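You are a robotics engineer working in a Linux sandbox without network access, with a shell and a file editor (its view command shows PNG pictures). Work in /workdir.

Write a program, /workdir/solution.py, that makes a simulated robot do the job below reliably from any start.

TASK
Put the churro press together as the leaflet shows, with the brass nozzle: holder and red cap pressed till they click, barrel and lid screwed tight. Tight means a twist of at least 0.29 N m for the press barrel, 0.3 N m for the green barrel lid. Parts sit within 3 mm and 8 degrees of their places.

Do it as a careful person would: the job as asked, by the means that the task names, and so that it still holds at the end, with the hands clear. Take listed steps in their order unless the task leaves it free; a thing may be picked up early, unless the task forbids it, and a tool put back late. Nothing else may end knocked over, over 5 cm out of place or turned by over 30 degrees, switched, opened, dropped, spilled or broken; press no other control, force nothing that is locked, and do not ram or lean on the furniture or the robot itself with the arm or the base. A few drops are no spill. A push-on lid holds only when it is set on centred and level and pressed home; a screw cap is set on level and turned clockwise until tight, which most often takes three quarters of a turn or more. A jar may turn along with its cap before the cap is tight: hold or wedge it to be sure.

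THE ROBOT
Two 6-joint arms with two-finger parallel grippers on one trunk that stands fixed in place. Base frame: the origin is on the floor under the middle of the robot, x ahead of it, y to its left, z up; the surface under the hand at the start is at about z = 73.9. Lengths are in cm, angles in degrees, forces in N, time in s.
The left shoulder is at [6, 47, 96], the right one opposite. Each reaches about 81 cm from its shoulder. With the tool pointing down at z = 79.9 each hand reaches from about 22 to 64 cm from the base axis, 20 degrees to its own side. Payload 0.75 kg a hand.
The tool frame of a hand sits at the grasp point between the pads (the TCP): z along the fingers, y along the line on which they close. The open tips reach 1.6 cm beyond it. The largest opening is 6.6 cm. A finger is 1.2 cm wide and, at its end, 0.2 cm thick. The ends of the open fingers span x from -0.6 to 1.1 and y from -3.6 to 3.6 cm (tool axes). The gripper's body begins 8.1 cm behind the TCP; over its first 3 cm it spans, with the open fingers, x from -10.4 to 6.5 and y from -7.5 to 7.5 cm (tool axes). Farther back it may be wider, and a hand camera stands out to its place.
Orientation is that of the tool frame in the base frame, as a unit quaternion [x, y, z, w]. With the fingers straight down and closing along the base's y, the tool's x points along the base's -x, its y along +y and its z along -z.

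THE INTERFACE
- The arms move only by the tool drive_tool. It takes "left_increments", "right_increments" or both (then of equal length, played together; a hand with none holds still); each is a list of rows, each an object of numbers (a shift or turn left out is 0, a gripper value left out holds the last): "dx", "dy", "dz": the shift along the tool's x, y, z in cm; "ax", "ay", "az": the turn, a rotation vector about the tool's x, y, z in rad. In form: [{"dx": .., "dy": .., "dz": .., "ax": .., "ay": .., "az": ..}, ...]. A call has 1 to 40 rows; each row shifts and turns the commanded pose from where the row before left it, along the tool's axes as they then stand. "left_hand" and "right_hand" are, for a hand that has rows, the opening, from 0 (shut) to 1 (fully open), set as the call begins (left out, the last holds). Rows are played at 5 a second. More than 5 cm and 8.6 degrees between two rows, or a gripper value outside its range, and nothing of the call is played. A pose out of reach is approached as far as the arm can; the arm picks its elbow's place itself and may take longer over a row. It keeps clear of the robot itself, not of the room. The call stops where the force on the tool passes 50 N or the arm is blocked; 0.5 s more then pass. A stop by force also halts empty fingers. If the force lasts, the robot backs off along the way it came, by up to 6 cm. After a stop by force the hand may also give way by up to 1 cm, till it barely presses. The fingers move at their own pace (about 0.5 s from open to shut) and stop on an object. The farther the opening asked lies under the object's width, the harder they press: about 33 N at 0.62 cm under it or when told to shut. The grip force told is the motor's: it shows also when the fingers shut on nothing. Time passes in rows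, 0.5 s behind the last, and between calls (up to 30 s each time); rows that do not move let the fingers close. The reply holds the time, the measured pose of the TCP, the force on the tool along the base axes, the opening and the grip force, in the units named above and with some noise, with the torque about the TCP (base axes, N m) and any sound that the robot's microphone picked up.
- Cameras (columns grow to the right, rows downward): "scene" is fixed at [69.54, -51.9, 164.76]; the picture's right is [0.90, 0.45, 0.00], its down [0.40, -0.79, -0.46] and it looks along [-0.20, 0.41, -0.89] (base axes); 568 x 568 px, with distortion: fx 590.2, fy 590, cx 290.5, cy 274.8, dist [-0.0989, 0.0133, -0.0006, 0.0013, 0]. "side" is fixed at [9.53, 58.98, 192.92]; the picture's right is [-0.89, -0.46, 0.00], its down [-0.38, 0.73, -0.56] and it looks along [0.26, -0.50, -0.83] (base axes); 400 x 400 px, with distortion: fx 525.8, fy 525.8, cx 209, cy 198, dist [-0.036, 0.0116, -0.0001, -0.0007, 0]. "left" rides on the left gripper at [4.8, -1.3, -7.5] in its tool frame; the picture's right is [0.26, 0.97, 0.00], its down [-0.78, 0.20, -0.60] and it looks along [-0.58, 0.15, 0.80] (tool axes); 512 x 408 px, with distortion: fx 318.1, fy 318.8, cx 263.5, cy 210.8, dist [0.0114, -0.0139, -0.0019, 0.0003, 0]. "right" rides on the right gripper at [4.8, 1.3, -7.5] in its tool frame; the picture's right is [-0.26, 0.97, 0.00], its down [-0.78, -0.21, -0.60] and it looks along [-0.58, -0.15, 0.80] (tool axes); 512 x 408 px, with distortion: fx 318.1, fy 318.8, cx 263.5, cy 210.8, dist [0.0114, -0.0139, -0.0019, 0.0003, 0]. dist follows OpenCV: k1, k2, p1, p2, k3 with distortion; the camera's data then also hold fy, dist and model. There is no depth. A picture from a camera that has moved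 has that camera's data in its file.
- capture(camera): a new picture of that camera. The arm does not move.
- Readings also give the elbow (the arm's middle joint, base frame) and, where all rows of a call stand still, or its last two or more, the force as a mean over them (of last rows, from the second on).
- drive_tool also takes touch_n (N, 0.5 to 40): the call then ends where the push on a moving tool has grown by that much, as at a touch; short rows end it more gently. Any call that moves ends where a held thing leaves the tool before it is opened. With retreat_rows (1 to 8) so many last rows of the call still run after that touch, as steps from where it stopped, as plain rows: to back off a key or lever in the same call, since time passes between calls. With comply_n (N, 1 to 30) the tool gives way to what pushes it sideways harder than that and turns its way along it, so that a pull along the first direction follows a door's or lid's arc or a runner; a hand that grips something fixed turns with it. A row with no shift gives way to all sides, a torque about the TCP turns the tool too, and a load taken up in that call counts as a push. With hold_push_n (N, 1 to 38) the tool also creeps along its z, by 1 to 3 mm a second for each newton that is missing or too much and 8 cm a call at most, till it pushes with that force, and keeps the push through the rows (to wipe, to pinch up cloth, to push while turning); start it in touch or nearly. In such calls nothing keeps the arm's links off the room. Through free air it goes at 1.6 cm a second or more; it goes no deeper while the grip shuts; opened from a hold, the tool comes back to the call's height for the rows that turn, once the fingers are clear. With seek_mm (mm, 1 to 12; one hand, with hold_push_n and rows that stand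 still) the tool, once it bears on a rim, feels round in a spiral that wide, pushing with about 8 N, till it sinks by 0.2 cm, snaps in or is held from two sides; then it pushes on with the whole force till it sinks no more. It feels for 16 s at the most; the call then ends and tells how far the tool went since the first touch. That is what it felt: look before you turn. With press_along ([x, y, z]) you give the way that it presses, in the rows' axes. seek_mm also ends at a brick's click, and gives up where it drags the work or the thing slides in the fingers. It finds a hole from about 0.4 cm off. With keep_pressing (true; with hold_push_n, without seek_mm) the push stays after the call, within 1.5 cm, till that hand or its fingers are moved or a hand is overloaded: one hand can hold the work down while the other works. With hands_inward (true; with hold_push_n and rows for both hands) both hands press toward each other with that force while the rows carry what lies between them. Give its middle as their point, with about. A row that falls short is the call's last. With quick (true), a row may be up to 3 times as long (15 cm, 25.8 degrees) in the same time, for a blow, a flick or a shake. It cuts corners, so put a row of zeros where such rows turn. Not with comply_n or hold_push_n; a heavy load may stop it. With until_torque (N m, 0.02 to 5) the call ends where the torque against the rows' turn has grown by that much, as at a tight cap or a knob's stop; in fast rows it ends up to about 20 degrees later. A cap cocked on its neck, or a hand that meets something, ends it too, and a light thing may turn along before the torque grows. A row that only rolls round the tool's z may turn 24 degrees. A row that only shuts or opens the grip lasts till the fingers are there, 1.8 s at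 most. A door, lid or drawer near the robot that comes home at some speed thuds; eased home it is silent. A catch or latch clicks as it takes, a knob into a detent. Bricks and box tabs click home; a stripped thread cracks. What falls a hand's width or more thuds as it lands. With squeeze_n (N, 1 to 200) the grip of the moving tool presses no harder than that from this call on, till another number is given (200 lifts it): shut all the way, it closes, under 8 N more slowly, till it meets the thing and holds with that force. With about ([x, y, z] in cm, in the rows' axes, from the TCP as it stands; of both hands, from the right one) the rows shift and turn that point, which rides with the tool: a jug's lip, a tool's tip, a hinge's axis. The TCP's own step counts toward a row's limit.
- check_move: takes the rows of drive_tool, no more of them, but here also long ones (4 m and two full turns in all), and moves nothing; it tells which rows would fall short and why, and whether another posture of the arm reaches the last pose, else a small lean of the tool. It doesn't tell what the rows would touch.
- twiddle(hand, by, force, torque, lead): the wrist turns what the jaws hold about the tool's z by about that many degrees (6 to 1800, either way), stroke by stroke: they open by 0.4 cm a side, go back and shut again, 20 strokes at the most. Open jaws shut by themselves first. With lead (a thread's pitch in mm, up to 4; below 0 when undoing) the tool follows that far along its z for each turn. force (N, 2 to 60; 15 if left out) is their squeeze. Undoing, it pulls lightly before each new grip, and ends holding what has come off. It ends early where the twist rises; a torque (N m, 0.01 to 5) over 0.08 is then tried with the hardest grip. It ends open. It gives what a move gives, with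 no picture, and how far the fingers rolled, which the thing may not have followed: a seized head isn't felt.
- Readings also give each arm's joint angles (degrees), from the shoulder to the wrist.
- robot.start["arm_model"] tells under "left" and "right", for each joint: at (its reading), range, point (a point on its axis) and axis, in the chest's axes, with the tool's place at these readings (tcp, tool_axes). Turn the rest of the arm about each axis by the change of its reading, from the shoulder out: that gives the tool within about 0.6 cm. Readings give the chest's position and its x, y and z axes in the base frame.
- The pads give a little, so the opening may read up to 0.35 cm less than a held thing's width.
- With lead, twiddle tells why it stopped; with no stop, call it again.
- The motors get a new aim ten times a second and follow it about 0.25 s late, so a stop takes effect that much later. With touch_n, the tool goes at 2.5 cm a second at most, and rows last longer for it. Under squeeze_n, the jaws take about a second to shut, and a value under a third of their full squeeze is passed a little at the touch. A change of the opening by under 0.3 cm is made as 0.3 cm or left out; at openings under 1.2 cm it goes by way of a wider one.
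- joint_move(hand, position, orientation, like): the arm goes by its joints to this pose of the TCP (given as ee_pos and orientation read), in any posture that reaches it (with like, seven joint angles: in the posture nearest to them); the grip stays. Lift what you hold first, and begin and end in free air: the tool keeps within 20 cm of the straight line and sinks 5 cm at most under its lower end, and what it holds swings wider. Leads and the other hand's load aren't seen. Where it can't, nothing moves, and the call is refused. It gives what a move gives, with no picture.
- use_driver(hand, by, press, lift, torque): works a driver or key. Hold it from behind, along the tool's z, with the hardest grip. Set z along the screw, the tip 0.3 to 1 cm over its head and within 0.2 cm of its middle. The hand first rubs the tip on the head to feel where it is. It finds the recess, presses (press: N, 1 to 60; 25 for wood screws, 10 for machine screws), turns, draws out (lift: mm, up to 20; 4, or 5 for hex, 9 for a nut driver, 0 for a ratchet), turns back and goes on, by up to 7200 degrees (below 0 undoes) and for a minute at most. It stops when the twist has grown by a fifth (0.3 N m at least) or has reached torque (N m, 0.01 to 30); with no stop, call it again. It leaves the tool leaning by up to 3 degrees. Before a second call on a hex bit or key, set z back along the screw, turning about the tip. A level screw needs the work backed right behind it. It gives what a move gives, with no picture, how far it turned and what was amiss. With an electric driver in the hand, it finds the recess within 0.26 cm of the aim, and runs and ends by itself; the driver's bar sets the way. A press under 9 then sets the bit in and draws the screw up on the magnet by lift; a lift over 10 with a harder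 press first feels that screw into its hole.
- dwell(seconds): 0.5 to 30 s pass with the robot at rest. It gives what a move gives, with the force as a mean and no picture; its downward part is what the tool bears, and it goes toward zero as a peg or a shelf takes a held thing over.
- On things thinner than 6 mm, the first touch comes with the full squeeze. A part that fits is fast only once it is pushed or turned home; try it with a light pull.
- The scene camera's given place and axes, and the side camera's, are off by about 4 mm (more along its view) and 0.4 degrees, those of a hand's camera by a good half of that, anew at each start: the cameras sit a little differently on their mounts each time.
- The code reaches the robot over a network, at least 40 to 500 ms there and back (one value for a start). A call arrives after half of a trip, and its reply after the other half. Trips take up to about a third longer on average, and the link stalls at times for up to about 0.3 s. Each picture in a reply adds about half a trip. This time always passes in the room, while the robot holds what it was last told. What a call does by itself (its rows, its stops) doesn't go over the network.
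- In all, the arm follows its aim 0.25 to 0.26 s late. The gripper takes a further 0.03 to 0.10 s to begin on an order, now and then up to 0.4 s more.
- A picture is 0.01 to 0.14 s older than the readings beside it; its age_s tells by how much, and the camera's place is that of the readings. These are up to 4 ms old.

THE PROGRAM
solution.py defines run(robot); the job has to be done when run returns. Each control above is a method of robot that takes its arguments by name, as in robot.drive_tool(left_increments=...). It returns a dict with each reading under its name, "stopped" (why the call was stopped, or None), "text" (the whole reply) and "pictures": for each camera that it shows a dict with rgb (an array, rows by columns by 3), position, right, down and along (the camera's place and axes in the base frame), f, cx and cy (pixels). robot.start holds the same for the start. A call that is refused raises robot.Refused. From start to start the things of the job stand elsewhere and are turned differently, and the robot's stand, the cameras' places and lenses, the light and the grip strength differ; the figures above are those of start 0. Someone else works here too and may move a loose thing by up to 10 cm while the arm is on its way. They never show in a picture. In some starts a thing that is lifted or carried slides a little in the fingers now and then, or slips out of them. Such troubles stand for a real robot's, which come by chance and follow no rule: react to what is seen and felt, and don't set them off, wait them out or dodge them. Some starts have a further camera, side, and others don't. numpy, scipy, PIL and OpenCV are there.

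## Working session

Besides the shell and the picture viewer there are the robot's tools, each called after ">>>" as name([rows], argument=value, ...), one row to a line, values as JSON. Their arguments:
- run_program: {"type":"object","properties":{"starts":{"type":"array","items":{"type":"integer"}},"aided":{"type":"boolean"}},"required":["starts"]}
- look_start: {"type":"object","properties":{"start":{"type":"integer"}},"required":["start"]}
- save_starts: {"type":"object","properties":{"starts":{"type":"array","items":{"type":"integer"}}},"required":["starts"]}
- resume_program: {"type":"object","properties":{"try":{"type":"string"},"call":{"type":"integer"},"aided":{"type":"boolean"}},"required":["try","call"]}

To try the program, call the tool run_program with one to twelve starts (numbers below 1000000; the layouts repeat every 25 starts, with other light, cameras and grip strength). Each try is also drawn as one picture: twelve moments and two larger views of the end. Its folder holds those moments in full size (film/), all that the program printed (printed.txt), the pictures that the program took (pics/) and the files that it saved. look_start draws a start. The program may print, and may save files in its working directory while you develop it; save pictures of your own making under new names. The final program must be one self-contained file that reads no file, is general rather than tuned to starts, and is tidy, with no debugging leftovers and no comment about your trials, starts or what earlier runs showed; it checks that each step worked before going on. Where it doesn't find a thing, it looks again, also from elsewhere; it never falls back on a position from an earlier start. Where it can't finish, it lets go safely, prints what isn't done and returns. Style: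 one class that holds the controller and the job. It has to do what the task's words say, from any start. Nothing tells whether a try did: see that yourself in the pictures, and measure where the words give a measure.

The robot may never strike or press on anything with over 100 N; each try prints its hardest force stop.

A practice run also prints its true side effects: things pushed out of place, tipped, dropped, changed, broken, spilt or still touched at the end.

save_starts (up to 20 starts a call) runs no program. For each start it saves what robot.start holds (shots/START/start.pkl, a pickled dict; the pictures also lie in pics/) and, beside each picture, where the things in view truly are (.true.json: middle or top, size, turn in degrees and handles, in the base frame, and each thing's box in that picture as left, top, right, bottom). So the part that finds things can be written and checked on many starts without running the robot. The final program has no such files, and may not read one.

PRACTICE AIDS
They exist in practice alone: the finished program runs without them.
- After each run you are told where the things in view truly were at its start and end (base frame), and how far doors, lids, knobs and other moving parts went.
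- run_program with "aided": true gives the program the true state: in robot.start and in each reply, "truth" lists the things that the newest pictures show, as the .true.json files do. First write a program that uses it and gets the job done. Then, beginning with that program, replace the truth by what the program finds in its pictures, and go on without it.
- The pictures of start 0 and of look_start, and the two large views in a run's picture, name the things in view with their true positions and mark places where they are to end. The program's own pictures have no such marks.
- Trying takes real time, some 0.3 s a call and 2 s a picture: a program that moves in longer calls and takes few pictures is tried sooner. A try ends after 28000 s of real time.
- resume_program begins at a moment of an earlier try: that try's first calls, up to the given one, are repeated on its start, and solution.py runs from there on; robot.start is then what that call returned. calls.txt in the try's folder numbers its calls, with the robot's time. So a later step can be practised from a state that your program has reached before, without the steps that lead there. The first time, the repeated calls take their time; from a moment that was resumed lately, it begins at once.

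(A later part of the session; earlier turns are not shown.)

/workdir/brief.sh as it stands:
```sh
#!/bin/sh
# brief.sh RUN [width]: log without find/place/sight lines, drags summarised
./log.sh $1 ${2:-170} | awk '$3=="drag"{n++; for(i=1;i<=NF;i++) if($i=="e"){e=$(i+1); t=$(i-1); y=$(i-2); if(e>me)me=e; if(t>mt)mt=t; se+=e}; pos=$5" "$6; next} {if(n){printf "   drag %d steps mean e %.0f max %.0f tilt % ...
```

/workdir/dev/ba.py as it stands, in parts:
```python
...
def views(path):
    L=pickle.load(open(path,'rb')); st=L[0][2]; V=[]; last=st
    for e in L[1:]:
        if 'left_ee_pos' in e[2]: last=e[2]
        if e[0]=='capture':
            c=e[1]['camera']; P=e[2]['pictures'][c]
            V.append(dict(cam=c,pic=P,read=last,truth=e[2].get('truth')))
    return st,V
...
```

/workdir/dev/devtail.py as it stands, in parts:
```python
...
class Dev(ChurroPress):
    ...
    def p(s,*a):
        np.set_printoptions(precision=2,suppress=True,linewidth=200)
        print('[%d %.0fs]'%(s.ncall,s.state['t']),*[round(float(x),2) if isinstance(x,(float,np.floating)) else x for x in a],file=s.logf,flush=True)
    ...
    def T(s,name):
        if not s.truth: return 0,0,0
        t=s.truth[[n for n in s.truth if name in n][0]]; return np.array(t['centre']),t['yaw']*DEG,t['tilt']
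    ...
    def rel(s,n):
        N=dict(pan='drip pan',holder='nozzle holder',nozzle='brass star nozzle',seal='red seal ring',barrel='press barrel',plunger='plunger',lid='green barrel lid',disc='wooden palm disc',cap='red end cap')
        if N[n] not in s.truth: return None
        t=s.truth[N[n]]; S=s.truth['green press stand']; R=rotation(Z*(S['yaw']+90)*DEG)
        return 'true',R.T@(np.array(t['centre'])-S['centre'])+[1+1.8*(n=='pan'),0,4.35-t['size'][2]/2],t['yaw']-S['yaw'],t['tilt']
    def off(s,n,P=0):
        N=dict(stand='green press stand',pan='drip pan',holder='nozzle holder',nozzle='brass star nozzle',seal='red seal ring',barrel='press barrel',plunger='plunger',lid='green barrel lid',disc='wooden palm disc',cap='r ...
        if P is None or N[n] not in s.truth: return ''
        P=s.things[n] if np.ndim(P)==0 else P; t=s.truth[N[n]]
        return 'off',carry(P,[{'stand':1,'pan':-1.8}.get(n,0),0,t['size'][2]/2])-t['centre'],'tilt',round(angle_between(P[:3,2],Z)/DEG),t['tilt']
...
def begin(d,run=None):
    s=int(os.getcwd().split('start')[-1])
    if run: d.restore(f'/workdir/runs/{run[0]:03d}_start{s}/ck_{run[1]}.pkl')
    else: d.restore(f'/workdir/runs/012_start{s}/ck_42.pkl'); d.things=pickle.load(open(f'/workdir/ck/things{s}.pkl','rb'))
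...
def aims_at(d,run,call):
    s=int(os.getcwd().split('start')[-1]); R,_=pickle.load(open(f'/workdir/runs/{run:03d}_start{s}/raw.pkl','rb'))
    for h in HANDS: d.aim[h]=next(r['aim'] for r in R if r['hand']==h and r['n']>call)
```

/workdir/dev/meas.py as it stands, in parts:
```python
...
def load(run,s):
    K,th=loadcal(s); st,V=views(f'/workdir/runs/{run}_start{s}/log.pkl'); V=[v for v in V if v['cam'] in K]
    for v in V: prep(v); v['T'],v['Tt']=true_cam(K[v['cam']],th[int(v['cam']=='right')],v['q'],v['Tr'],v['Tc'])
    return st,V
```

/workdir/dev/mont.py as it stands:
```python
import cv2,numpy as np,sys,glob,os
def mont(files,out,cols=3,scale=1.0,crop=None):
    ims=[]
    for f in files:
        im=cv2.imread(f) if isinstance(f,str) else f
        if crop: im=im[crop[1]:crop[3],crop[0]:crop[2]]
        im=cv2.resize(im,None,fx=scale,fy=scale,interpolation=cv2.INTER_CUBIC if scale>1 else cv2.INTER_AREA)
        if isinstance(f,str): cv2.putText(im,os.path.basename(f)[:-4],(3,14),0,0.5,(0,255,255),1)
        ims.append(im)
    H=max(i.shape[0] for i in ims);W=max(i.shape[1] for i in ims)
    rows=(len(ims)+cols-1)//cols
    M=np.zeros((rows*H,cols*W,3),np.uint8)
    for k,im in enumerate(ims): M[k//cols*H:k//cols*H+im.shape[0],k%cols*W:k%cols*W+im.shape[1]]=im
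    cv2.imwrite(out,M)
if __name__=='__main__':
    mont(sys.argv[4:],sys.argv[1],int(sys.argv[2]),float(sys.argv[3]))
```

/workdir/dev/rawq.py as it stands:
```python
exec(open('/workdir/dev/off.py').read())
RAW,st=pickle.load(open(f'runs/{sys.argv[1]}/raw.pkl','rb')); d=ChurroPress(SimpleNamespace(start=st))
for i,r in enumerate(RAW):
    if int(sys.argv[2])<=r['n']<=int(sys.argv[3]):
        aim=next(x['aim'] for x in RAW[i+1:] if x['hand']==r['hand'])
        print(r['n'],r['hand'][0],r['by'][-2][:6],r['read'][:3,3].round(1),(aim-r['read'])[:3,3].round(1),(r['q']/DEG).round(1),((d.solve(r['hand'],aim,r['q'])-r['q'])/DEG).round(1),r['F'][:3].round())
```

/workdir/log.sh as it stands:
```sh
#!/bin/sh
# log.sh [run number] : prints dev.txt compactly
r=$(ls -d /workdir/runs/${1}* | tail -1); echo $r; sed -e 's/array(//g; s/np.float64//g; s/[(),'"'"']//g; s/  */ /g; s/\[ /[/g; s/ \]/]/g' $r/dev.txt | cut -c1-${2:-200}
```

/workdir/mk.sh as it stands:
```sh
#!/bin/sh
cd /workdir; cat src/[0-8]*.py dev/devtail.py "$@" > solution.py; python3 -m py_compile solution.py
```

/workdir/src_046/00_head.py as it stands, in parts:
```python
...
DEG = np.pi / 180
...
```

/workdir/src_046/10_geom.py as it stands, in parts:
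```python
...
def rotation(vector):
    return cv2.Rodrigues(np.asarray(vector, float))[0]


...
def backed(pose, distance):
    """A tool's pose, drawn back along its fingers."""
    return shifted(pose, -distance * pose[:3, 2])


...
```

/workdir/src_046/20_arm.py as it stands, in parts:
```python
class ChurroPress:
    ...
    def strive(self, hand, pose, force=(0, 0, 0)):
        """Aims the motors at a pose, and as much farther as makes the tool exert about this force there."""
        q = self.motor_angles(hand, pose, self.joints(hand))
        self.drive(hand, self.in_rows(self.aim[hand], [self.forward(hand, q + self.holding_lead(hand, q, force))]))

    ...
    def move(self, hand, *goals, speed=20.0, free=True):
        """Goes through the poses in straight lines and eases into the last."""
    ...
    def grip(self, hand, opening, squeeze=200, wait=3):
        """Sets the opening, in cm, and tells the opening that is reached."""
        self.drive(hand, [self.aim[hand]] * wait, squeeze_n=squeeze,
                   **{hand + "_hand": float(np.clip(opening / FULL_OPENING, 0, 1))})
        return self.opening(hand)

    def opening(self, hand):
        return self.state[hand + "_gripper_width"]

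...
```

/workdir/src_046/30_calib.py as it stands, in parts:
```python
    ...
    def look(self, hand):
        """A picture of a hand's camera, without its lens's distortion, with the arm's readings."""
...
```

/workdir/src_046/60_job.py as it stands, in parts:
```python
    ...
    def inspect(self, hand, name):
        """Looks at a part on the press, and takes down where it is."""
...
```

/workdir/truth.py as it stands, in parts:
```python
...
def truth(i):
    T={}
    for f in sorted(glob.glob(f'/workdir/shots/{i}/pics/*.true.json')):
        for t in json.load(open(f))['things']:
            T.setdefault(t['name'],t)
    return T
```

```bash
cd /workdir && cat > dev/x_d.py <<'E'
def experiment(d):
    begin(d,(46,209)); h='right'; d.ncall=242
    R,_=pickle.load(open('/workdir/runs/046_start80/raw.pkl','rb')); aims_at(d,46,242)
    def see(t): d.look('left'); d.look(h); d.p(t,d.rel('holder'),d.tool(h)[:3,3],d.opening(h))
    tool=d.tool(h)
    d.strive(h,tool)
    d.grip(h,d.opening(h)+0.85)
    d.move(h,backed(tool,2),speed=3); see('up2')
    d.grip(h,6.6,wait=1); d.move(h,backed(tool,6.5),speed=6); see('up6')
    d.inspect(h,'holder'); see('insp')
E
./mk.sh dev/x_d.py; python3 - <<'E'
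exec(open('/workdir/dev/off.py').read())
for run in ('046_start80',):
    V,M=pickle.load(open(f'/workdir/runs/{run}/views.pkl','rb'))
    for v in V:
        if 228<v.n<256: print(v.n,v.hand,v.tool[:3,3],v.truth['nozzle holder']['centre'],v.truth['nozzle holder']['tilt'],v.truth['green press stand']['centre'])
V,M=pickle.load(open(f'/workdir/runs/046_start94/views.pkl','rb'))
last=None
for v in V:
    s=v.truth.get('green press stand'); p=v.truth.get('drip pan')
    if s and p:
        k=(tuple(np.round(np.array(p['centre'])-s['centre'],1)),s['yaw'],p['yaw'])
        if k!=last: print(v.n,s['centre'],np.array(k[0]),k[1:]); last=k
E
./brief.sh 046_start94 | sed -n 1,45p
```

```text
229 right [29.97 -2.64 89.16] [30.0, -2.3, 86.8] 1 [31.0, -2.3, 78.7]
242 right [29.92 -2.58 86.17] [30.0, -2.3, 83.8] 1 [31.0, -2.3, 78.7]
249 right [29.28 -1.82 91.18] [30.2, -2.1, 83.7] 14 [31.0, -2.3, 78.7]
251 right [28.73 -3.78 91.05] [30.2, -2.1, 83.7] 14 [31.0, -2.3, 78.7]
253 right [29.62 -3.55 91.15] [30.2, -2.1, 83.7] 14 [31.0, -2.3, 78.7]
8 [50.5, 13.7, 78.8] [ 4.1 29.9 -2.4] (-90.0, -87.0)
84 [34.0, 10.1, 78.8] [20.6 33.5 -2.4] (-93.0, -87.0)
112 [34.0, 10.1, 78.8] [20.4 33.6 -0.4] (-93.0, -88.0)
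114 [34.0, 10.1, 78.8] [-4.1 10.   8.2] (-93.0, -93.0)
115 [34.0, 10.1, 78.8] [-4.1 10.   8.1] (-93.0, -93.0)
123 [34.0, 10.1, 78.8] [-4.8  0.1 -0.5] (-93.0, -94.0)
125 [34.0, 10.1, 78.8] [-4.8  0.5 -0.3] (-93.0, -94.0)
127 [34.0, 10.1, 78.8] [-4.8  0.4 -1.1] (-93.0, -94.0)
129 [34.0, 10.1, 78.8] [-4.6  0.2 -1.3] (-93.0, -94.0)
138 [34.0, 10.1, 78.8] [-3.8  0.1 -1.4] (-93.0, -93.0)
174 [30.2, -3.4, 78.8] [-4.3 -0.5 -1.4] (-85.0, -85.0)
/workdir/runs/046_start94
[56 146s] width left 1.22 [49.36 13.9] [33.07 9.91] [0.06 -0.06 -1.]
   drag 22 steps mean e 13 max 16 tilt 0 yaw -93 to [35.61 12.23
[98 207s] sight stand 0.5 0.48 0.72 [0.02 -0.15 -0.03] off [-0.13 0.04 0.03] tilt 0 0
[98 207s] CHECKPOINT pan
[103 214s] TAKE pan left 0.0 3.9 0.54
[110 225s] width 2.13 31.9 [-0.04 -0.03 0.]
[112 227s] load pan 0.52 0.55 [-0.08 -0.06 0.02] [0.21 -0.06 1.04] off [-0.35 0.25 0.31] tilt 0 1
[115 233s] load pan 0.43 0.51 [0.03 0.01 0.18] [0.14 -0.1 -0.57] off [-0.19 0.25 -0.04] tilt 0 1
[123 245s] pan -0.45 0.25 6 believed [-1.93 -0.33 2.22] [-0.05 5.96] true [-2. -0.15 2.45] -1.0 6
[125 247s] pan 0.45 0.25 6 believed [-1.96 0.09 2.5] [-0.06 6.44] true [-2.02 0.25 2.65] -1.0 7
[127 249s] pan 0.45 0.1 0 believed [-1.96 0.13 1.71] [0.04 0.4] true [-2.01 0.15 1.85] -1.0 1
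[129 250s] pan 0 -0.15 0 believed [-1.74 -0.04 1.48] [-0.07 0.16] true [-1.8 -0.04 1.65] -1.0 1
[142 276s] inspect pan 3 0.58 0.62 [-0.02 -0.09 0.21] [-1.24 -0.59] true [-1. -0.1 1.55] 0.0 0
[150 292s] width left 1.22 [32.87 10.37] [29.6 -2.5] [0. 0. -1.]
   drag 18 steps mean e 12 max 17 tilt 2 yaw -84 to [32.02 -0.83
[188 350s] CHECKPOINT holder
[191 359s] place stand 0.0 0
[194 361s] TAKE holder right 20.0 6.6 1.11
[203 375s] width 4.58 31.4 [0.02 -0.03 -0.01]
[205 377s] load holder 0.68 0.69 [0.03 0.01 -0.04] [-0.48 1.03 -0.76] off [0.06 0.29 -0.02] tilt 1 0
[208 382s] load holder 0.54 0.63 [0.01 -0.01 0.24] [-0.11 -2.06 -0.4] off [-0.01 0.23 -0.05] tilt 2 2
[208 382s] lineup 0.64 158 [-0.03 -0.04]
[221 396s] lower -0.14 believed [-0.03 -0.08 7.63] [0.02 0.18] [0.2 -0.6 2.5] true [-0.01 -0.11 7.75] -2.0 0
[232 416s] inspect holder 3 0.67 0.64 [-0.07 0. 0.71] [-1.42 0.44] true [-0. -0.01 7.65] -3.0 0
[249 438s] >> drive_tool {} [heard: snap stops so far: 1 the hardest at 50 N stopped in row 1 right hand: the force on the tool passed its limit at 50 N the readings are 
[250 438s] SETBACK the right arm stopped in row 1 right hand: the force on the tool passed its limit at 50 N the readings are from after the stop; the commanded pose is n
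[308 603s] sight nozzle 0.45 0.39 0.67 [-0.07 0.37 -0.03] off [-0.2 0.37 0.23] tilt 5 5
[329 661s] inspect holder 3 0.71 0.66 [-0.01 -0.02 -0.12] [-0.9 0.48] true [-0. -0.01 6.85] 0.0 0
[329 661s] CHECKPOINT holder
[329 661s] CHECKPOINT nozzle
[332 673s] place nozzle 0.49 127
[332 673s] place steel_nozzle 0.0 0
[335 675s] sight nozzle 0.47 0.28 0.63 [-0. 0.01 0.04] off [-0.17 0.38 0.27] tilt 5 5
[335 675s] TAKE nozzle left 10.0 5.4 1.75
[337 683s] sight nozzle 0.5 0.38 0.72 [-0.16 -0.11 0.03] off [-0.26 0.32 0.3] tilt 5 5
[345 699s] width 3.49 31.8 [0.08 -0.02 0.03]
[347 701s] load nozzle 0.45 0.45 [0.13 0.16 -0.01] [-0.49 -0.36 0.] off [-0.27 0.34 0.33] tilt 6 5
[350 709s] load nozzle 0.4 0.49 [-0.28 0.01 0.35] [-0.63 -2.63 0.02] off [-0.05 0.01 -0.25] tilt 3 3
[350 709s] lineup 0.57 151 [0.04 -0.01]
[366 734s] lower 0.01 believed [0.09 -0.16 6.43] [-0.16 0.25] [-0.6 -1.9 2.8] true [0.1 0.08 6.7] -21.0 1
[377 757s] inspect nozzle 3 0.49 0.49 [-0.03 0.08 0.15] [-0.42 -0.14] true [0. 0.09 6.4] -23.0 0
[377 757s] CHECKPOINT seal
[382 772s] sight left_tray 0.5 0.17 0.37 [-0.28 -0.04 0.] off [0.08 0.34 0.25] tilt 1 0
[382 772s] TAKE seal left 10.0 2.25 1.5
```

>>> resume_program(try="046_start80", call=242, aided=true)

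```text
start 80: the program ran to its end; ended at 612 s after 17 calls; force stops 0; side effects: none; picture: runs/048_start80/film.png
truly, at the start (base frame, cm): green press stand middle [55.0, -1.7, 78.7], turned -87.0 degrees; drip pan middle [50.9, 30.0, 76.4], turned -91.0 degrees; brass star nozzle middle [40.5, 13.1, 77.3], turned -24.0 degrees; red seal ring middle [42.4, 25.0, 75.4], turned -91.0 degrees; plunger middle [61.5, -24.4, 81.8], turned -84.0 degrees; wooden palm disc middle [64.0, -32.5, 75.8], turned 164.0 degrees; nozzle holder middle [50.5, -18.4, 76.7], turned 34.0 degrees; press barrel middle [60.6, -15.5, 80.7], turned -84.0 degrees; green barrel lid middle [53.5, -37.0, 76.0], turned 88.0 degrees; red end cap middle [42.6, -25.5, 75.2], turned -167.0 degrees; plain steel nozzle middle [46.1, 16.7, 77.5], turned -91.0 degrees; plunger tray middle [56.1, -25.5, 75.0], turned -84.0 degrees; nozzle tray middle [49.2, 23.2, 76.7], turned -91.0 degrees; red napkin middle [67.9, -52.9, 76.9], its own corners [[59.0, -47.5, 74.5], [60.8, -57.7, 74.5], [68.8, -62.4, 72.2], [78.0, -44.1, 74.5]], 29% lying open
truly, at the end (base frame, cm): green press stand middle [31.0, -2.3, 78.7], turned -90.0 degrees; drip pan middle [27.1, -2.3, 77.4], turned -91.0 degrees; brass star nozzle middle [40.5, 13.1, 77.3], turned -24.0 degrees; red seal ring middle [42.4, 25.0, 75.4], turned -91.0 degrees; plunger middle [61.5, -24.4, 81.8], turned -84.0 degrees; wooden palm disc middle [64.0, -32.5, 75.8], turned 164.0 degrees; nozzle holder middle [30.1, -2.4, 83.8], turned 90.0 degrees; press barrel middle [60.6, -15.5, 80.7], turned -84.0 degrees; green barrel lid middle [53.5, -37.0, 76.0], turned 88.0 degrees; red end cap middle [42.6,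 -25.5, 75.2], turned -167.0 degrees; plain steel nozzle middle [46.1, 16.7, 77.5], turned -91.0 degrees; nozzle tray middle [49.2, 23.2, 76.7], turned -91.0 degrees; plunger tray middle [56.1, -25.5, 75.0], turned -84.0 degrees; small teal t-shirt middle [57.7, 50.3, 78.2], its own corners (two of the hem, then the upper outer ends) [[51.1, 49.5, 74.9], [55.7, 50.3, 74.9], [61.9, 41.8, 75.6], [52.4, 54.8, 74.9]], the middle of its top edge [67.0, 49.1, 74.9], 18% lying open; white washing tub middle [57.6, 49.6, 76.9], turned -84.0 degrees
```

```bash
cd /workdir && ./log.sh 048
```

```text
/workdir/runs/048_start80
[247 588s] up2 true [0.1 -0.1 7.75] 180.0 5 [29.77 -2.89 88.] 5.47
[251 594s] up6 true [0.1 -0.1 7.75] 180.0 5 [29.63 -3.83 92.55] 6.57
[257 609s] inspect holder 3 0.63 0.64 [0.14 -0.23 0.79] [1.51 -2.91] true [0.1 -0.1 7.75] 180.0 5
[259 609s] insp true [0.1 -0.1 7.75] 180.0 5 [29.72 -3.52 91.11] 6.57
```

```bash
cd /workdir && cat > dev/panhist.py <<'E'
exec(open('/workdir/dev/off.py').read())
for run in sorted(sum((glob.glob(f'/workdir/runs/{a}*/views.pkl') for a in sys.argv[1:]),[])):
    V,M=pickle.load(open(run,'rb')); last=None; out=[]
    for v in V:
        s=v.truth.get('green press stand'); p=v.truth.get('drip pan')
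        if s and p:
            r=rotation(Z*(s['yaw']+90)*DEG).T@(np.array(p['centre'])-s['centre'])
            if abs(r[0]+3.8)<1.5 and abs(r[1])<1 and r[2]<-1.25:
                k=np.array([r[0],s['yaw']/30])
                if last is None or np.abs(k-last).max()>.08: out.append(f"{v.n}:{r[0]:.2f}/{s['yaw']:.0f}"); last=k
    print(run.split('/')[3],V[-1].n,' '.join(out))
E
python3 dev/panhist.py 040 045 046
```

```text
040_start55 933 147:-3.70/-89 461:-3.80/-89 502:-3.70/-90 583:-3.80/-90 724:-3.70/-90 806:-3.80/-90
040_start60 1029 168:-3.91/-93 372:-3.80/-92
040_start61 955 185:-3.81/-85
040_start62 873 162:-4.30/-92 170:-3.80/-92
040_start64 1229 139:-4.30/-89 235:-3.80/-89 350:-4.10/-89 359:-3.80/-89
040_start65 889 138:-4.30/88 146:-3.80/88
040_start67 522 
040_start68 399 
040_start70 1158 134:-4.30/-92 142:-3.80/-92
040_start72 1008 140:-4.20/-88 148:-3.80/-88
045_start16 304 
045_start53 418 
045_start60 211 173:-3.80/-91 198:-3.91/-87
045_start67 181 139:-3.80/-92 168:-3.90/-88
045_start68 494 
046_start78 1066 209:-3.80/90 237:-3.90/89 260:-4.00/89
046_start80 522 168:-3.81/-88 196:-3.90/-90
046_start81 428 129:-4.31/-86 139:-3.72/-86 162:-3.80/-88
046_start94 1085 129:-4.60/-93 138:-3.80/-93 174:-4.33/-85
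046_start98 1023 197:-4.50/-92 206:-3.80/-92
```

```bash
cd /workdir && ls runs/046_start99 runs/046_start99/pics 2>/dev/null | head -20; ./log.sh 046_start99 | grep -E "find|sight" | head -40; grep -h "find nozzle" runs/04[056]*/dev.txt | cut -c1-150; grep -h "inspect pan" runs/04[056]*/dev.txt | sed -e 's/array(//g; s/  */ /g' | cut -c1-130;  ./log.sh 046_start76 | sed -n '/TAKE pan/,+3p' | head; python3 dev/rawq.py 046_start76 97 103
```

```text
runs/046_start99:
ck_102.pkl
dev.txt
pics
printed.txt
solution.py

runs/046_start99/pics:
000_left.json
000_left.png
000_right.json
000_right.png
000_scene.json
000_scene.png
000_side.json
000_side.png
010_left.json
010_left.png
013_left.json
013_left.png
[44 101s] find stand [0.71 0.63] off [-0.03 -0.62 -0.23] tilt 0 0
[44 101s] find left_tray [0.52 0.67] off [0.27 -0.65 -0.25] tilt 1 0
[44 101s] find right_tray [0.78 0.71] off [-0.34 -0.65 -0.28] tilt 0 0
[44 101s] find pan [0.66 0.63] off [0.52 -0.67 -0.36] tilt 0 0
[44 101s] find barrel [0.63 0.62] [0.2 0.22] off [-0.19 -0.69 -0.18] tilt 0 0
[44 101s] find lid [0.68 0.59] off [-0.32 -0.59 -0.11] tilt 1 0
[44 101s] find disc [0.75 0.62] off [-0.48 -0.8 -0.08] tilt 1 0
[44 101s] find seal [0.72 0.79] off [0.43 -0.63 -0.22] tilt 0 0
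[44 101s] find cap [0.45 0.57] [0.3 0.41] off [-0.55 -0.62 -0.09] tilt 0 0
[44 101s] find holder [0.58 0.62] [0.23 0.21] off [-0.22 -0.58 -0.17] tilt 0 0
[44 101s] find plunger [0.53 0.56] [0.35 0.35] off [-0.31 -0.8 -0.11] tilt 0 0
[44 101s] find steel_nozzle [0.7 0.57] off [0.29 -0.65 -0.24] tilt 0 0
[44 101s] find nozzle [0.16 0.37] [0.11 0.29] off [0.28 -0.87 -0.13] tilt 0 5
[50 140s] find nozzle [0.12 0.39] [0.11 0.3] off [0.4 -0.94 -0.15] tilt 0 5
[102 253s] find nozzle [0.18 0.4] [0.09 0.28] off [0.3 -0.89 -0.09] tilt 0 5
[143 379s] find stand [0.69 0.62] off [-0.02 -0.63 -0.23] tilt 0 0
[143 379s] find left_tray [0.54 0.7] off [0.26 -0.67 -0.23] tilt 1 0
[143 379s] find right_tray [0.77 0.72] off [-0.33 -0.63 -0.27] tilt 0 0
[143 379s] find pan [0.65 0.62] off [0.52 -0.73 -0.34] tilt 0 0
[143 379s] find barrel [0.62 0.61] [0.15 0.2] off [-0.2 -0.7 -0.16] tilt 0 0
[143 379s] find lid [0.65 0.59] off [-0.33 -0.58 -0.09] tilt 0 0
[143 379s] find disc [0.72 0.61] off [-0.49 -0.78 -0.05] tilt 1 0
[143 379s] find seal [0.69 0.77] off [0.42 -0.65 -0.2] tilt 0 0
[143 379s] find cap [0.52 0.59] [0.35 0.42] off [-0.55 -0.6 -0.1] tilt 0 0
[143 379s] find holder [0.56 0.61] [0.26 0.26] off [-0.22 -0.58 -0.16] tilt 0 0
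[143 379s] find plunger [0.51 0.57] [0.37 0.34] off [-0.33 -0.78 -0.11] tilt 0 0
[143 379s] find steel_nozzle [0.68 0.57] off [0.27 -0.66 -0.22] tilt 0 0
[143 379s] find nozzle [0.18 0.38] [0.11 0.29] off [0.27 -0.87 -0.11] tilt 1 5
[149 418s] find nozzle [0.12 0.39] [0.13 0.43] off [0.37 -0.95 -0.11] tilt 0 5
[42 99s] find nozzle [0.55 0.55] [0.13 0.21] ('off', array([ 0.1 , -0.39,  0.09]), 'tilt', 0, 0)
[42 97s] find nozzle [0.34 0.41] [0.18 0.25] ('off', array([-0.18, -0.1 ,  0.1 ]), 'tilt', 0, 0)
[42 90s] find nozzle [0.48 0.53] [0.16 0.24] ('off', array([0.04, 0.31, 0.14]), 'tilt', 0, 0)
[42 94s] find nozzle [0.44 0.49] [0.13 0.22] ('off', array([ 0.11,  0.3 , -0.17]), 'tilt', 0, 0)
[42 95s] find nozzle [0.36 0.47] [0.16 0.24] ('off', array([-0.19,  0.1 , -0.05]), 'tilt', 0, 5)
[184 361s] find nozzle [0.37 0.47] [0.14 0.19] ('off', array([-0.18,  0.1 , -0.02]), 'tilt', 0, 6)
[299 596s] find nozzle [0.36 0.47] [0.14 0.19] ('off', array([-0.19,  0.07, -0.03]), 'tilt', 0, 6)
[42 90s] find nozzle [0.47 0.56] [0.13 0.2 ] ('off', array([-0.15, -0.09,  0.  ]), 'tilt', 0, 0)
[42 89s] find nozzle [0.46 0.41] [0.11 0.27] ('off', array([ 0.34, -0.54,  0.19]), 'tilt', 0, 0)
[201 361s] find nozzle [0.46 0.41] [0.12 0.22] ('off', array([ 0.36, -0.57,  0.21]), 'tilt', 0, 0)
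[42 90s] find nozzle [0.5  0.54] [0.19 0.21] ('off', array([0.29, 0.03, 0.09]), 'tilt', 0, 0)
[193 370s] find nozzle [0.5  0.54] [0.21 0.25] ('off', array([0.31, 0.05, 0.07]), 'tilt', 0, 0)
[265 530s] find nozzle [0.49 0.53] [0.18 0.29] ('off', array([0.31, 0.06, 0.08]), 'tilt', 0, 0)
[343 719s] find nozzle [0.5  0.53] [0.18 0.29] ('off', array([0.29, 0.09, 0.07]), 'tilt', 0, 0)
[42 109s] find nozzle [0.25 0.39] [0.11 0.23] ('off', array([ 0.01,  0.07, -0.04]), 'tilt', 0, 6)
[462 900s] find nozzle [0.05 0.23] [0.3  0.54] ('off', array([-0.15,  0.16, -0.13]), 'tilt', 76, 77)
[506 1064s] find nozzle [0.44 0.54] [0.14 0.34] ('off', array([-0.26,  0.19, -0.04]), 'tilt', 0, 0)
[42 98s] find nozzle [0.44 0.46] [0.15 0.26] ('off', array([-0.05,  0.27, -0.1 ]), 'tilt', 0, 6)
[44 102s] find nozzle [0.44 0.5 ] [0.09 0.22] ('off', array([ 0.18,  0.35, -0.12]), 'tilt', 0, 0)
[225 439s] find nozzle [0.47 0.51] [0.09 0.35] ('off', array([ 0.18,  0.35, -0.13]), 'tilt', 0, 0)
[265 562s] find nozzle [0.47 0.51] [0.1  0.37] ('off', array([ 0.18,  0.36, -0.12]), 'tilt', 0, 0)
[305 685s] find nozzle [0.46 0.5 ] [0.09 0.22] ('off', array([ 0.18,  0.34, -0.13]), 'tilt', 0, 0)
[44 108s] find nozzle [0.49 0.58] [0.16 0.27] ('off', array([-0.29,  0.16,  0.12]), 'tilt', 0, 0)
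[116 293s] find nozzle [0.56 0.61] [0.12 0.23] ('off', array([-0.29,  0.16,  0.13]), 'tilt', 0, 0)
[309 699s] find nozzle [0.56 0.6 ] [0.11 0.21] ('off', array([-0.26,  0.17,  0.08]), 'tilt', 0, 0)
[389 908s] find nozzle [0.56 0.59] [0.11 0.23] ('off', array([-0.29,  0.15,  0.1 ]), 'tilt', 0, 0)
[44 99s] find nozzle [0.35 0.42] [0.17 0.24] ('off', array([-0.16, -0.1 ,  0.07]), 'tilt', 0, 0)
[87 228s] find nozzle [0.32 0.39] [0.2 0.3] ('off', array([-0.15, -0.1 ,  0.06]), 'tilt', 0, 0)
[44 92s] find nozzle [0.45 0.41] [0.13 0.32] ('off', array([ 0.4 , -0.57,  0.22]), 'tilt', 0, 0)
[44 91s] find nozzle [0.5  0.55] [0.19 0.22] ('off', array([0.37, 0.07, 0.09]), 'tilt', 0, 0)
[233 418s] find nozzle [0.51 0.55] [0.3  0.35] ('off', array([0.36, 0.06, 0.07]), 'tilt', 0, 0)
[355 664s] find nozzle [0.51 0.54] [0.21 0.26] ('off', array([0.37, 0.06, 0.06]), 'tilt', 0, 0)
[450 877s] find nozzle [0.5  0.54] [0.23 0.28] ('off', array([0.37, 0.08, 0.05]), 'tilt', 0, 0)
[44 98s] find nozzle [0.4  0.46] [0.14 0.31] ('off', array([ 0.72, -0.39, -0.15]), 'tilt', 0, 6)
[148 317s] find nozzle [0.39 0.43] [0.13 0.36] ('off', array([ 0.69, -0.48, -0.18]), 'tilt', 0, 6)
[44 99s] find nozzle [0.47 0.58] [0.17 0.3 ] ('off', array([-0.22,  0.23, -0.11]), 'tilt', 0, 0)
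[44 111s] find nozzle [0.56 0.54] [0.11 0.31] ('off', array([ 0.08, -0.33,  0.18]), 'tilt', 0, 0)
[87 252s] find nozzle [0.56 0.53] [0.11 0.27] ('off', array([ 0.07, -0.36,  0.17]), 'tilt', 0, 0)
[317 768s] find nozzle [0.54 0.53] [0.17 0.62] ('off', array([ 0.07, -0.43,  0.22]), 'tilt', 0, 0)
[408 1048s] find nozzle [0.53 0.51] [0.17 0.25] ('off', array([ 0.07, -0.45,  0.21]), 'tilt', 0, 0)
[499 1319s] find nozzle [0.54 0.54] [0.17 0.24] ('off', array([ 0.08, -0.44,  0.2 ]), 'tilt', 0, 0)
[44 96s] find nozzle [0.45 0.45] [0.19 0.27] ('off', array([ 1.23, -1.22, -0.02]), 'tilt', 0, 0)
[307 570s] find nozzle [0.15 0.38] [0.26 0.46] ('off', array([ 1.23, -0.97,  0.13]), 'tilt', 76, 76)
[361 765s] find nozzle [0.15 0.39] [0.27 0.47] ('off', array([ 1.26, -0.96,  0.14]), 'tilt', 77, 76)
[415 959s] find nozzle [0.06 0.21] [0.26 0.46] ('off', array([ 1.25, -1.  ,  0.13]), 'tilt', 76, 76)
[44 95s] find nozzle [0.43 0.45] [0.11 0.3 ] ('off', array([ 0.37, -0.53,  0.11]), 'tilt', 0, 0)
[44 107s] find nozzle [0.49 0.51] [0.12 0.25] ('off', array([ 0.29,  0.13, -0.07]), 'tilt', 0, 0)
[44 98s] find nozzle [0.27 0.34] [0.18 0.2 ] ('off', array([-0.34, -0.01,  0.41]), 'tilt', 0, 5)
[296 540s] find nozzle [0.27 0.33] [0.12 0.17] ('off', array([-0.31,  0.14,  0.37]), 'tilt', 0, 5)
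[302 582s] find nozzle [0.33 0.37] [0.19 0.26] ('off', array([-0.2 ,  0.19,  0.27]), 'tilt', 0, 5)
[44 96s] find nozzle [0.47 0.49] [0.17 0.26] ('off', array([-0.28, -0.12, -0.05]), 'tilt', 0, 0)
[44 97s] find nozzle [0.38 0.46] [0.13 0.23] ('off', array([-0.18,  0.97,  0.14]), 'tilt', 0, 6)
[44 101s] find nozzle [0.16 0.37] [0.11 0.29] ('off', array([ 0.28, -0.87, -0.13]), 'tilt', 0, 5)
[50 140s] find nozzle [0.12 0.39] [0.11 0.3 ] ('off', array([ 0.4 , -0.94, -0.15]), 'tilt', 0, 5)
[102 253s] find nozzle [0.18 0.4 ] [0.09 0.28] ('off', array([ 0.3 , -0.89, -0.09]), 'tilt', 0, 5)
[143 379s] find nozzle [0.18 0.38] [0.11 0.29] ('off', array([ 0.27, -0.87, -0.11]), 'tilt', 1, 5)
[149 418s] find nozzle [0.12 0.39] [0.13 0.43] ('off', array([ 0.37, -0.95, -0.11]), 'tilt', 0, 5)
[151 290s] inspect pan 3 0.62 0.66 [ 0. -0.03 0.1 ] [-0.04 0.91] ('true', [-0.9 , -0.14, 1.65]), 0.0, 0)
[172 312s] inspect pan 3 0.56 0.6 [-0.06 0.1 0.25] [-0.28 0.06] ('true', [-1.11, 0.1 , 1.65]), -1.0, 0)
[189 309s] inspect pan 3 0.67 0.62 [-0.09 0.09 0.18] [-0.15 0.12] ('true', [-1.01, 0.03, 1.65]), -1.0, 0)
[174 311s] inspect pan 3 0.66 0.65 [0.04 0.13 0.11] [0. 0.49] ('true', [-1. , 0.07, 1.55]), 0.0, 0)
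[143 269s] inspect pan 3 0.7 0.68 [-0.55 0.07 0.05] [-0.06 0.58] ('true', [-1.5 , -0.02, 1.55]), 1.0, 0)
[204 436s] inspect pan 3 0.7 0.67 [-0.52 0.01 0.07] [ 0.33 -0.41] ('true', [-1.5 , -0.02, 1.55]), 1.0, 0)
[258 504s] inspect pan 3 0.66 0.66 [-0.05 -0.04 0.54] [-4.21 -1.15] ('true', [-0.9 , -0.04, 1.85]), 1.0, 4)
[319 670s] inspect pan 3 0.68 0.66 [-0.08 -0.05 0.54] [-4.24 -1.03] ('true', [-0.9 , -0.04, 1.85]), 1.0, 4)
[363 728s] inspect pan 3 0.64 0.63 [0. 0.08 0.08] [-0.03 -0.98] ('true', [-1. , 0.07, 1.55]), 0.0, 0)
[150 263s] inspect pan 3 0.64 0.57 [0.1 0.08 0.03] [1.29 0.89] ('true', [-1. , -0.03, 1.55]), -1.0, 0)
[160 274s] inspect pan 3 0.6 0.57 [ 0.6 -0.4 1. ] [-1.76 4.93] ('true', [-0.43, -0.43, 2.25]), -4.0, 7)
[221 433s] inspect pan 3 0.45 0.49 [ 0.77 -0.01 -0.4 ] [ 1.64 -0.65] ('true', [-0.43, -0.43, 2.25]), -4.0, 7)
[146 320s] inspect pan 3 0.66 0.6 [-0.02 0.01 0.09] [ 0.08 -0.04] ('true', [-1. , 0.07, 1.55]), -1.0, 0)
[152 292s] inspect pan 3 0.65 0.62 [ 0.01 -0.02 0.06] [-0.07 0.5 ] ('true', [-1. , -0.07, 1.65]), -1.0, 0)
[177 402s] inspect pan 3 0.55 0.6 [ 0.07 -0.03 0.25] [-0.17 -0.52] ('true', [-1. , -0.17, 1.65]), 0.0, 0)
[143 258s] inspect pan 3 0.65 0.63 [-0.05 -0.01 0.13] [ 0.16 -0.33] ('true', [-1. , 0.07, 1.65]), -1.0, 0)
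[204 443s] inspect pan 3 0.65 0.66 [-0.02 -0.11 0.13] [-0.31 0.66] ('true', [-0.9 , -0.16, 1.65]), 0.0, 0)
[213 386s] inspect pan 3 0.71 0.57 [0.13 0.09 0.08] [1.4 0.98] ('true', [-1. , -0.1 , 1.65]), 0.0, 0)
[172 442s] inspect pan 3 0.62 0.59 [ 0.01 -0.11 0.12] [-0.06 0.38] ('true', [-1.01, -0.17, 1.65]), 0.0, 0)
[143 270s] inspect pan 3 0.62 0.62 [-0.02 -0.11 0.09] [-0.59 0.29] ('true', [-0.92, -0.14, 1.55]), 0.0, 0)
[146 274s] inspect pan 3 0.62 0.65 [ 0.01 -0.12 0.08] [-0.02 0.43] ('true', [-1. , -0.13, 1.65]), 0.0, 0)
[150 331s] inspect pan 3 0.64 0.57 [0.08 0.1 0.04] [1.35 1.01] ('true', [-0.9 , -0.07, 1.65]), 0.0, 0)
[142 276s] inspect pan 3 0.58 0.62 [-0.02 -0.09 0.21] [-1.24 -0.59] ('true', [-1. , -0.1 , 1.55]), 0.0, 0)
[142 271s] inspect pan 3 0.63 0.63 [ 0. -0.1 0.08] [-0.16 0.67] ('true', [-1. , -0.07, 1.65]), 0.0, 0)
[210 373s] inspect pan 3 0.62 0.64 [ 0.08 -0.09 0.14] [ 0.69 -0.38] ('true', [-1. , -0.13, 1.65]), 0.0, 0)
[97 207s] TAKE pan left 0.0 3.9 0.47
[102 216s] SETBACK something is in the fingers way
[102 216s] CHECKPOINT 
[148 317s] find stand [0.69 0.65] off [0.6 -0.25 -0.07] tilt 0 0
[166 382s] TAKE pan left 0.0 3.9 0.48
[173 394s] width 2.1 32.9 [-0.05 -0.02 -0.05]
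[175 395s] load pan 0.55 0.61 [0.05 -0.05 0.15] [0.2 -0.4 -0.39] off [0.85 -0.27 -0.06] tilt 0 0
[177 401s] place stand 0.65 684Traceback (most recent call last):
  File "/workdir/dev/rawq.py", line 2, in <module>
    RAW,st=pickle.load(open(f'runs/{sys.argv[1]}/raw.pkl','rb')); d=ChurroPress(SimpleNamespace(start=st))
                       ~~~~^^^^^^^^^^^^^^^^^^^^^^^^^^^^^^^^^^^^
FileNotFoundError: [Errno 2] No such file or directory: 'runs/046_start76/raw.pkl'
```

```bash
cd /workdir && ls runs/046_start99/pics | grep png | tr '\n' ' ' | cut -c1-700; cat runs/046_start99/pics/046_left.json | head -c 600; python3 - <<'E'
import cv2,numpy as np,glob
f=[x for x in sorted(glob.glob('/workdir/runs/046_start99/pics/*_left.png')) if 45<=int(x.split('/')[-1][:3])<=51]
print(f)
cv2.imwrite('/workdir/pics/a.png',np.hstack([cv2.imread(x) for x in f]))
E
sed -n 1,200p runs/046_start76/moves.txt | awk '$1>=97 && $1<=103' | cut -c1-200
```

```text
000_left.png 000_right.png 000_scene.png 000_side.png 010_left.png 013_left.png 016_left.png 018_left.png 021_left.png 023_left.png 026_left.png 028_left.png 031_left.png 035_right.png 037_right.png 040_right.png 042_right.png 045_right.png 047_right.png 050_right.png 052_right.png 055_right.png 059_left.png 061_left.png 063_left.png 068_right.png 071_right.png 073_right.png 076_right.png 078_right.png 080_right.png 084_left.png 086_left.png 089_left.png 091_left.png 093_left.png 096_left.png 100_right.png 102_right.png 104_right.png 107_right.png 109_right.png 111_right.png 115_left.png 117_left.png 119_left.png 121_left.png 124_left.png 126_left.png 132_left.png 135_left.png 137_left.png 1
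[]
99 l [-0.1  -0.19 -3.61] -> [-0.02 -0.12 -0.03] 1 [-0.07 -0.02 -0.34  0.16  0.28 -0.1 ] [0.36 0.61 0.57 0.05 0.2  0.42]
100 l [-0.01 -0.06 -1.11] -> [-0.19 -0.04 -0.41] 0 [-0.07 -0.02 -0.34  0.16  0.28 -0.1 ] [0.36 0.61 0.57 0.05 0.2  0.42]
101 l [-0.19 -0.06 -0.81] -> [-0.33 -0.06 -0.81] 0 [-0.07 -0.02 -0.34  0.16  0.28 -0.1 ] [0.36 0.61 0.57 0.05 0.2  0.42]
102 l [-0.34 -0.1  -1.52] -> [-0.38 -0.09 -1.49] 0 [-0.07 -0.02 -0.34  0.16  0.28 -0.1 ] [0.36 0.61 0.57 0.05 0.2  0.42]cat: runs/046_start99/pics/046_left.json: No such file or directory
Traceback (most recent call last):
  File "<stdin>", line 4, in <module>
ValueError: need at least one array to concatenate
```

View /workdir/pics/a.png

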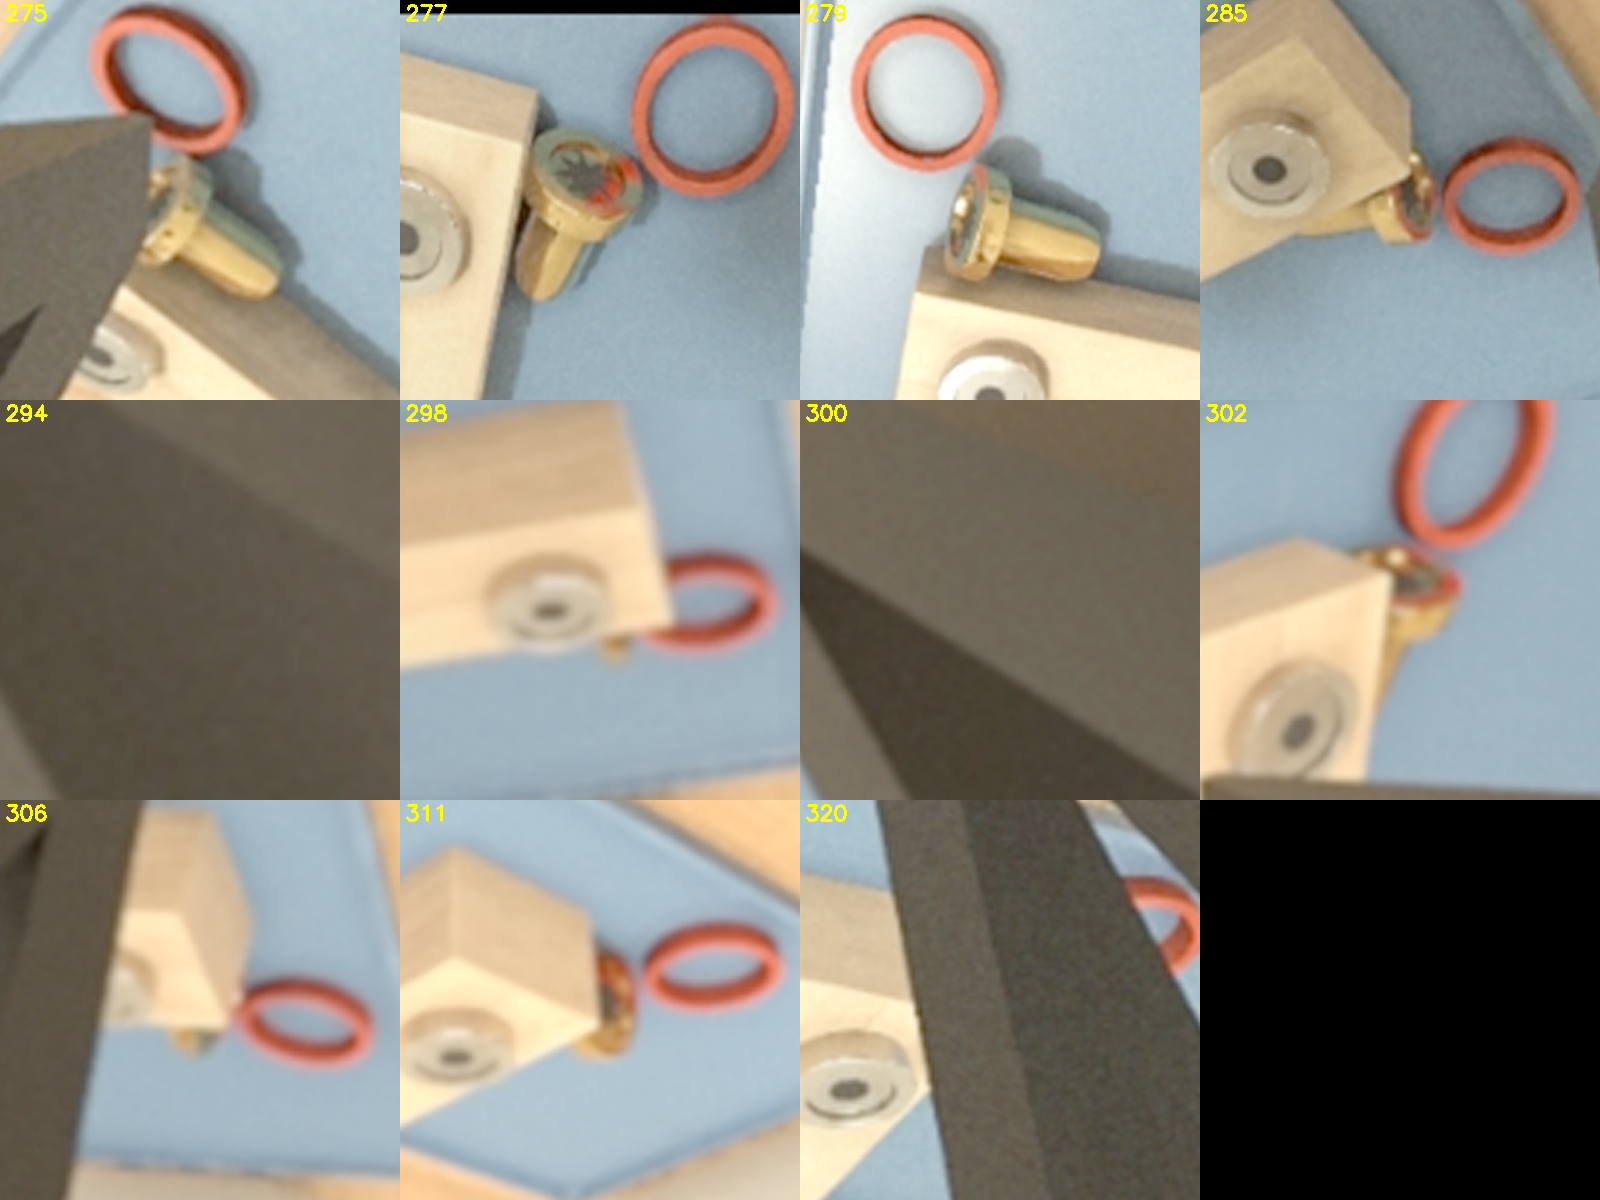

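```bash
cd /workdir && python3 - <<'E'
import cv2,numpy as np,glob
f=['/workdir/runs/046_start99/pics/%03d_left.png'%n for n in (59,61)]
g=sorted(glob.glob('/workdir/runs/046_start76/pics/*_left.png')); print([x[-12:-9] for x in g])
a=[cv2.resize(cv2.imread(x)[40:240,140:380],None,fx=2.5,fy=2.5,interpolation=cv2.INTER_CUBIC) for x in f]
cv2.imwrite('/workdir/pics/a.png',np.hstack(a))
E
./log.sh 046_start76 | sed -n '/CHECKPOINT pan/,+8p' | head -9
```

```text
['000', '010', '012', '015', '017', '020', '022', '025', '027', '030', '058', '094', '106', '108', '111', '113', '116', '133', '136', '138', '140', '143', '145', '147', '149', '152', '184', '187', '189', '191', '194', '204', '207', '215', '217', '219', '221', '231', '233', '235', '237', '275']
[92 200s] CHECKPOINT pan
[94 205s] place pan 0.74 464
[94 205s] place left_tray 0.88 95
[94 205s] place seal 0.91 34
[94 205s] place steel_nozzle 0.68 55
[96 207s] place stand 0.64 694
[97 207s] sight pan 0.76 0.52 0.74 [-0.06 -0.06 0.12] off [0.71 -0.25 -0.05] tilt 0 0
[97 207s] sight left_tray 0.87 0.21 0.4 [-0.06 -0.03 -0.] off [0.54 -0.14 -0.2] tilt 1 0
[97 207s] TAKE pan left 0.0 3.9 0.47
```

View /workdir/pics/a.png

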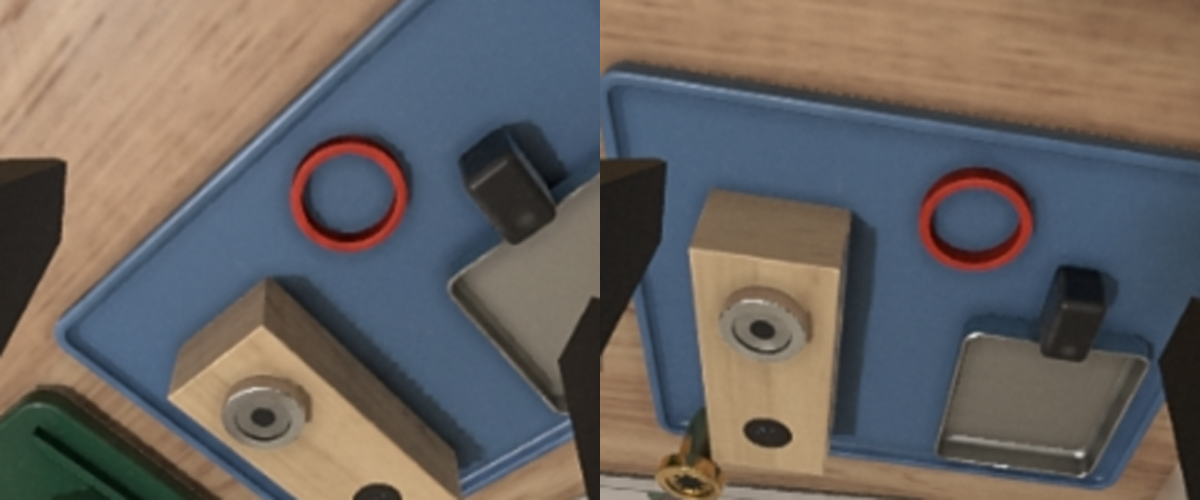

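```bash
cd /workdir && python3 - <<'E'
import cv2,numpy as np,glob,json
for n in (113,116,133,191,194,204,207): print(n,json.load(open('/workdir/runs/046_start76/pics/%03d_left.json'%n))['position'])
f=['/workdir/runs/046_start76/pics/%03d_left.png'%n for n in (116,194)]
cv2.imwrite('/workdir/pics/a.png',np.hstack([cv2.imread(x) for x in f]))
E
```

```text
113 [40.01, 47.12, 100.23]
116 [40.36, 47.2, 90.79]
133 [35.19, 34.82, 111.46]
191 [42.45, 44.52, 100.44]
194 [42.44, 44.56, 90.84]
204 [42.48, 44.61, 87.02]
207 [20.27, 24.53, 95.0]
```

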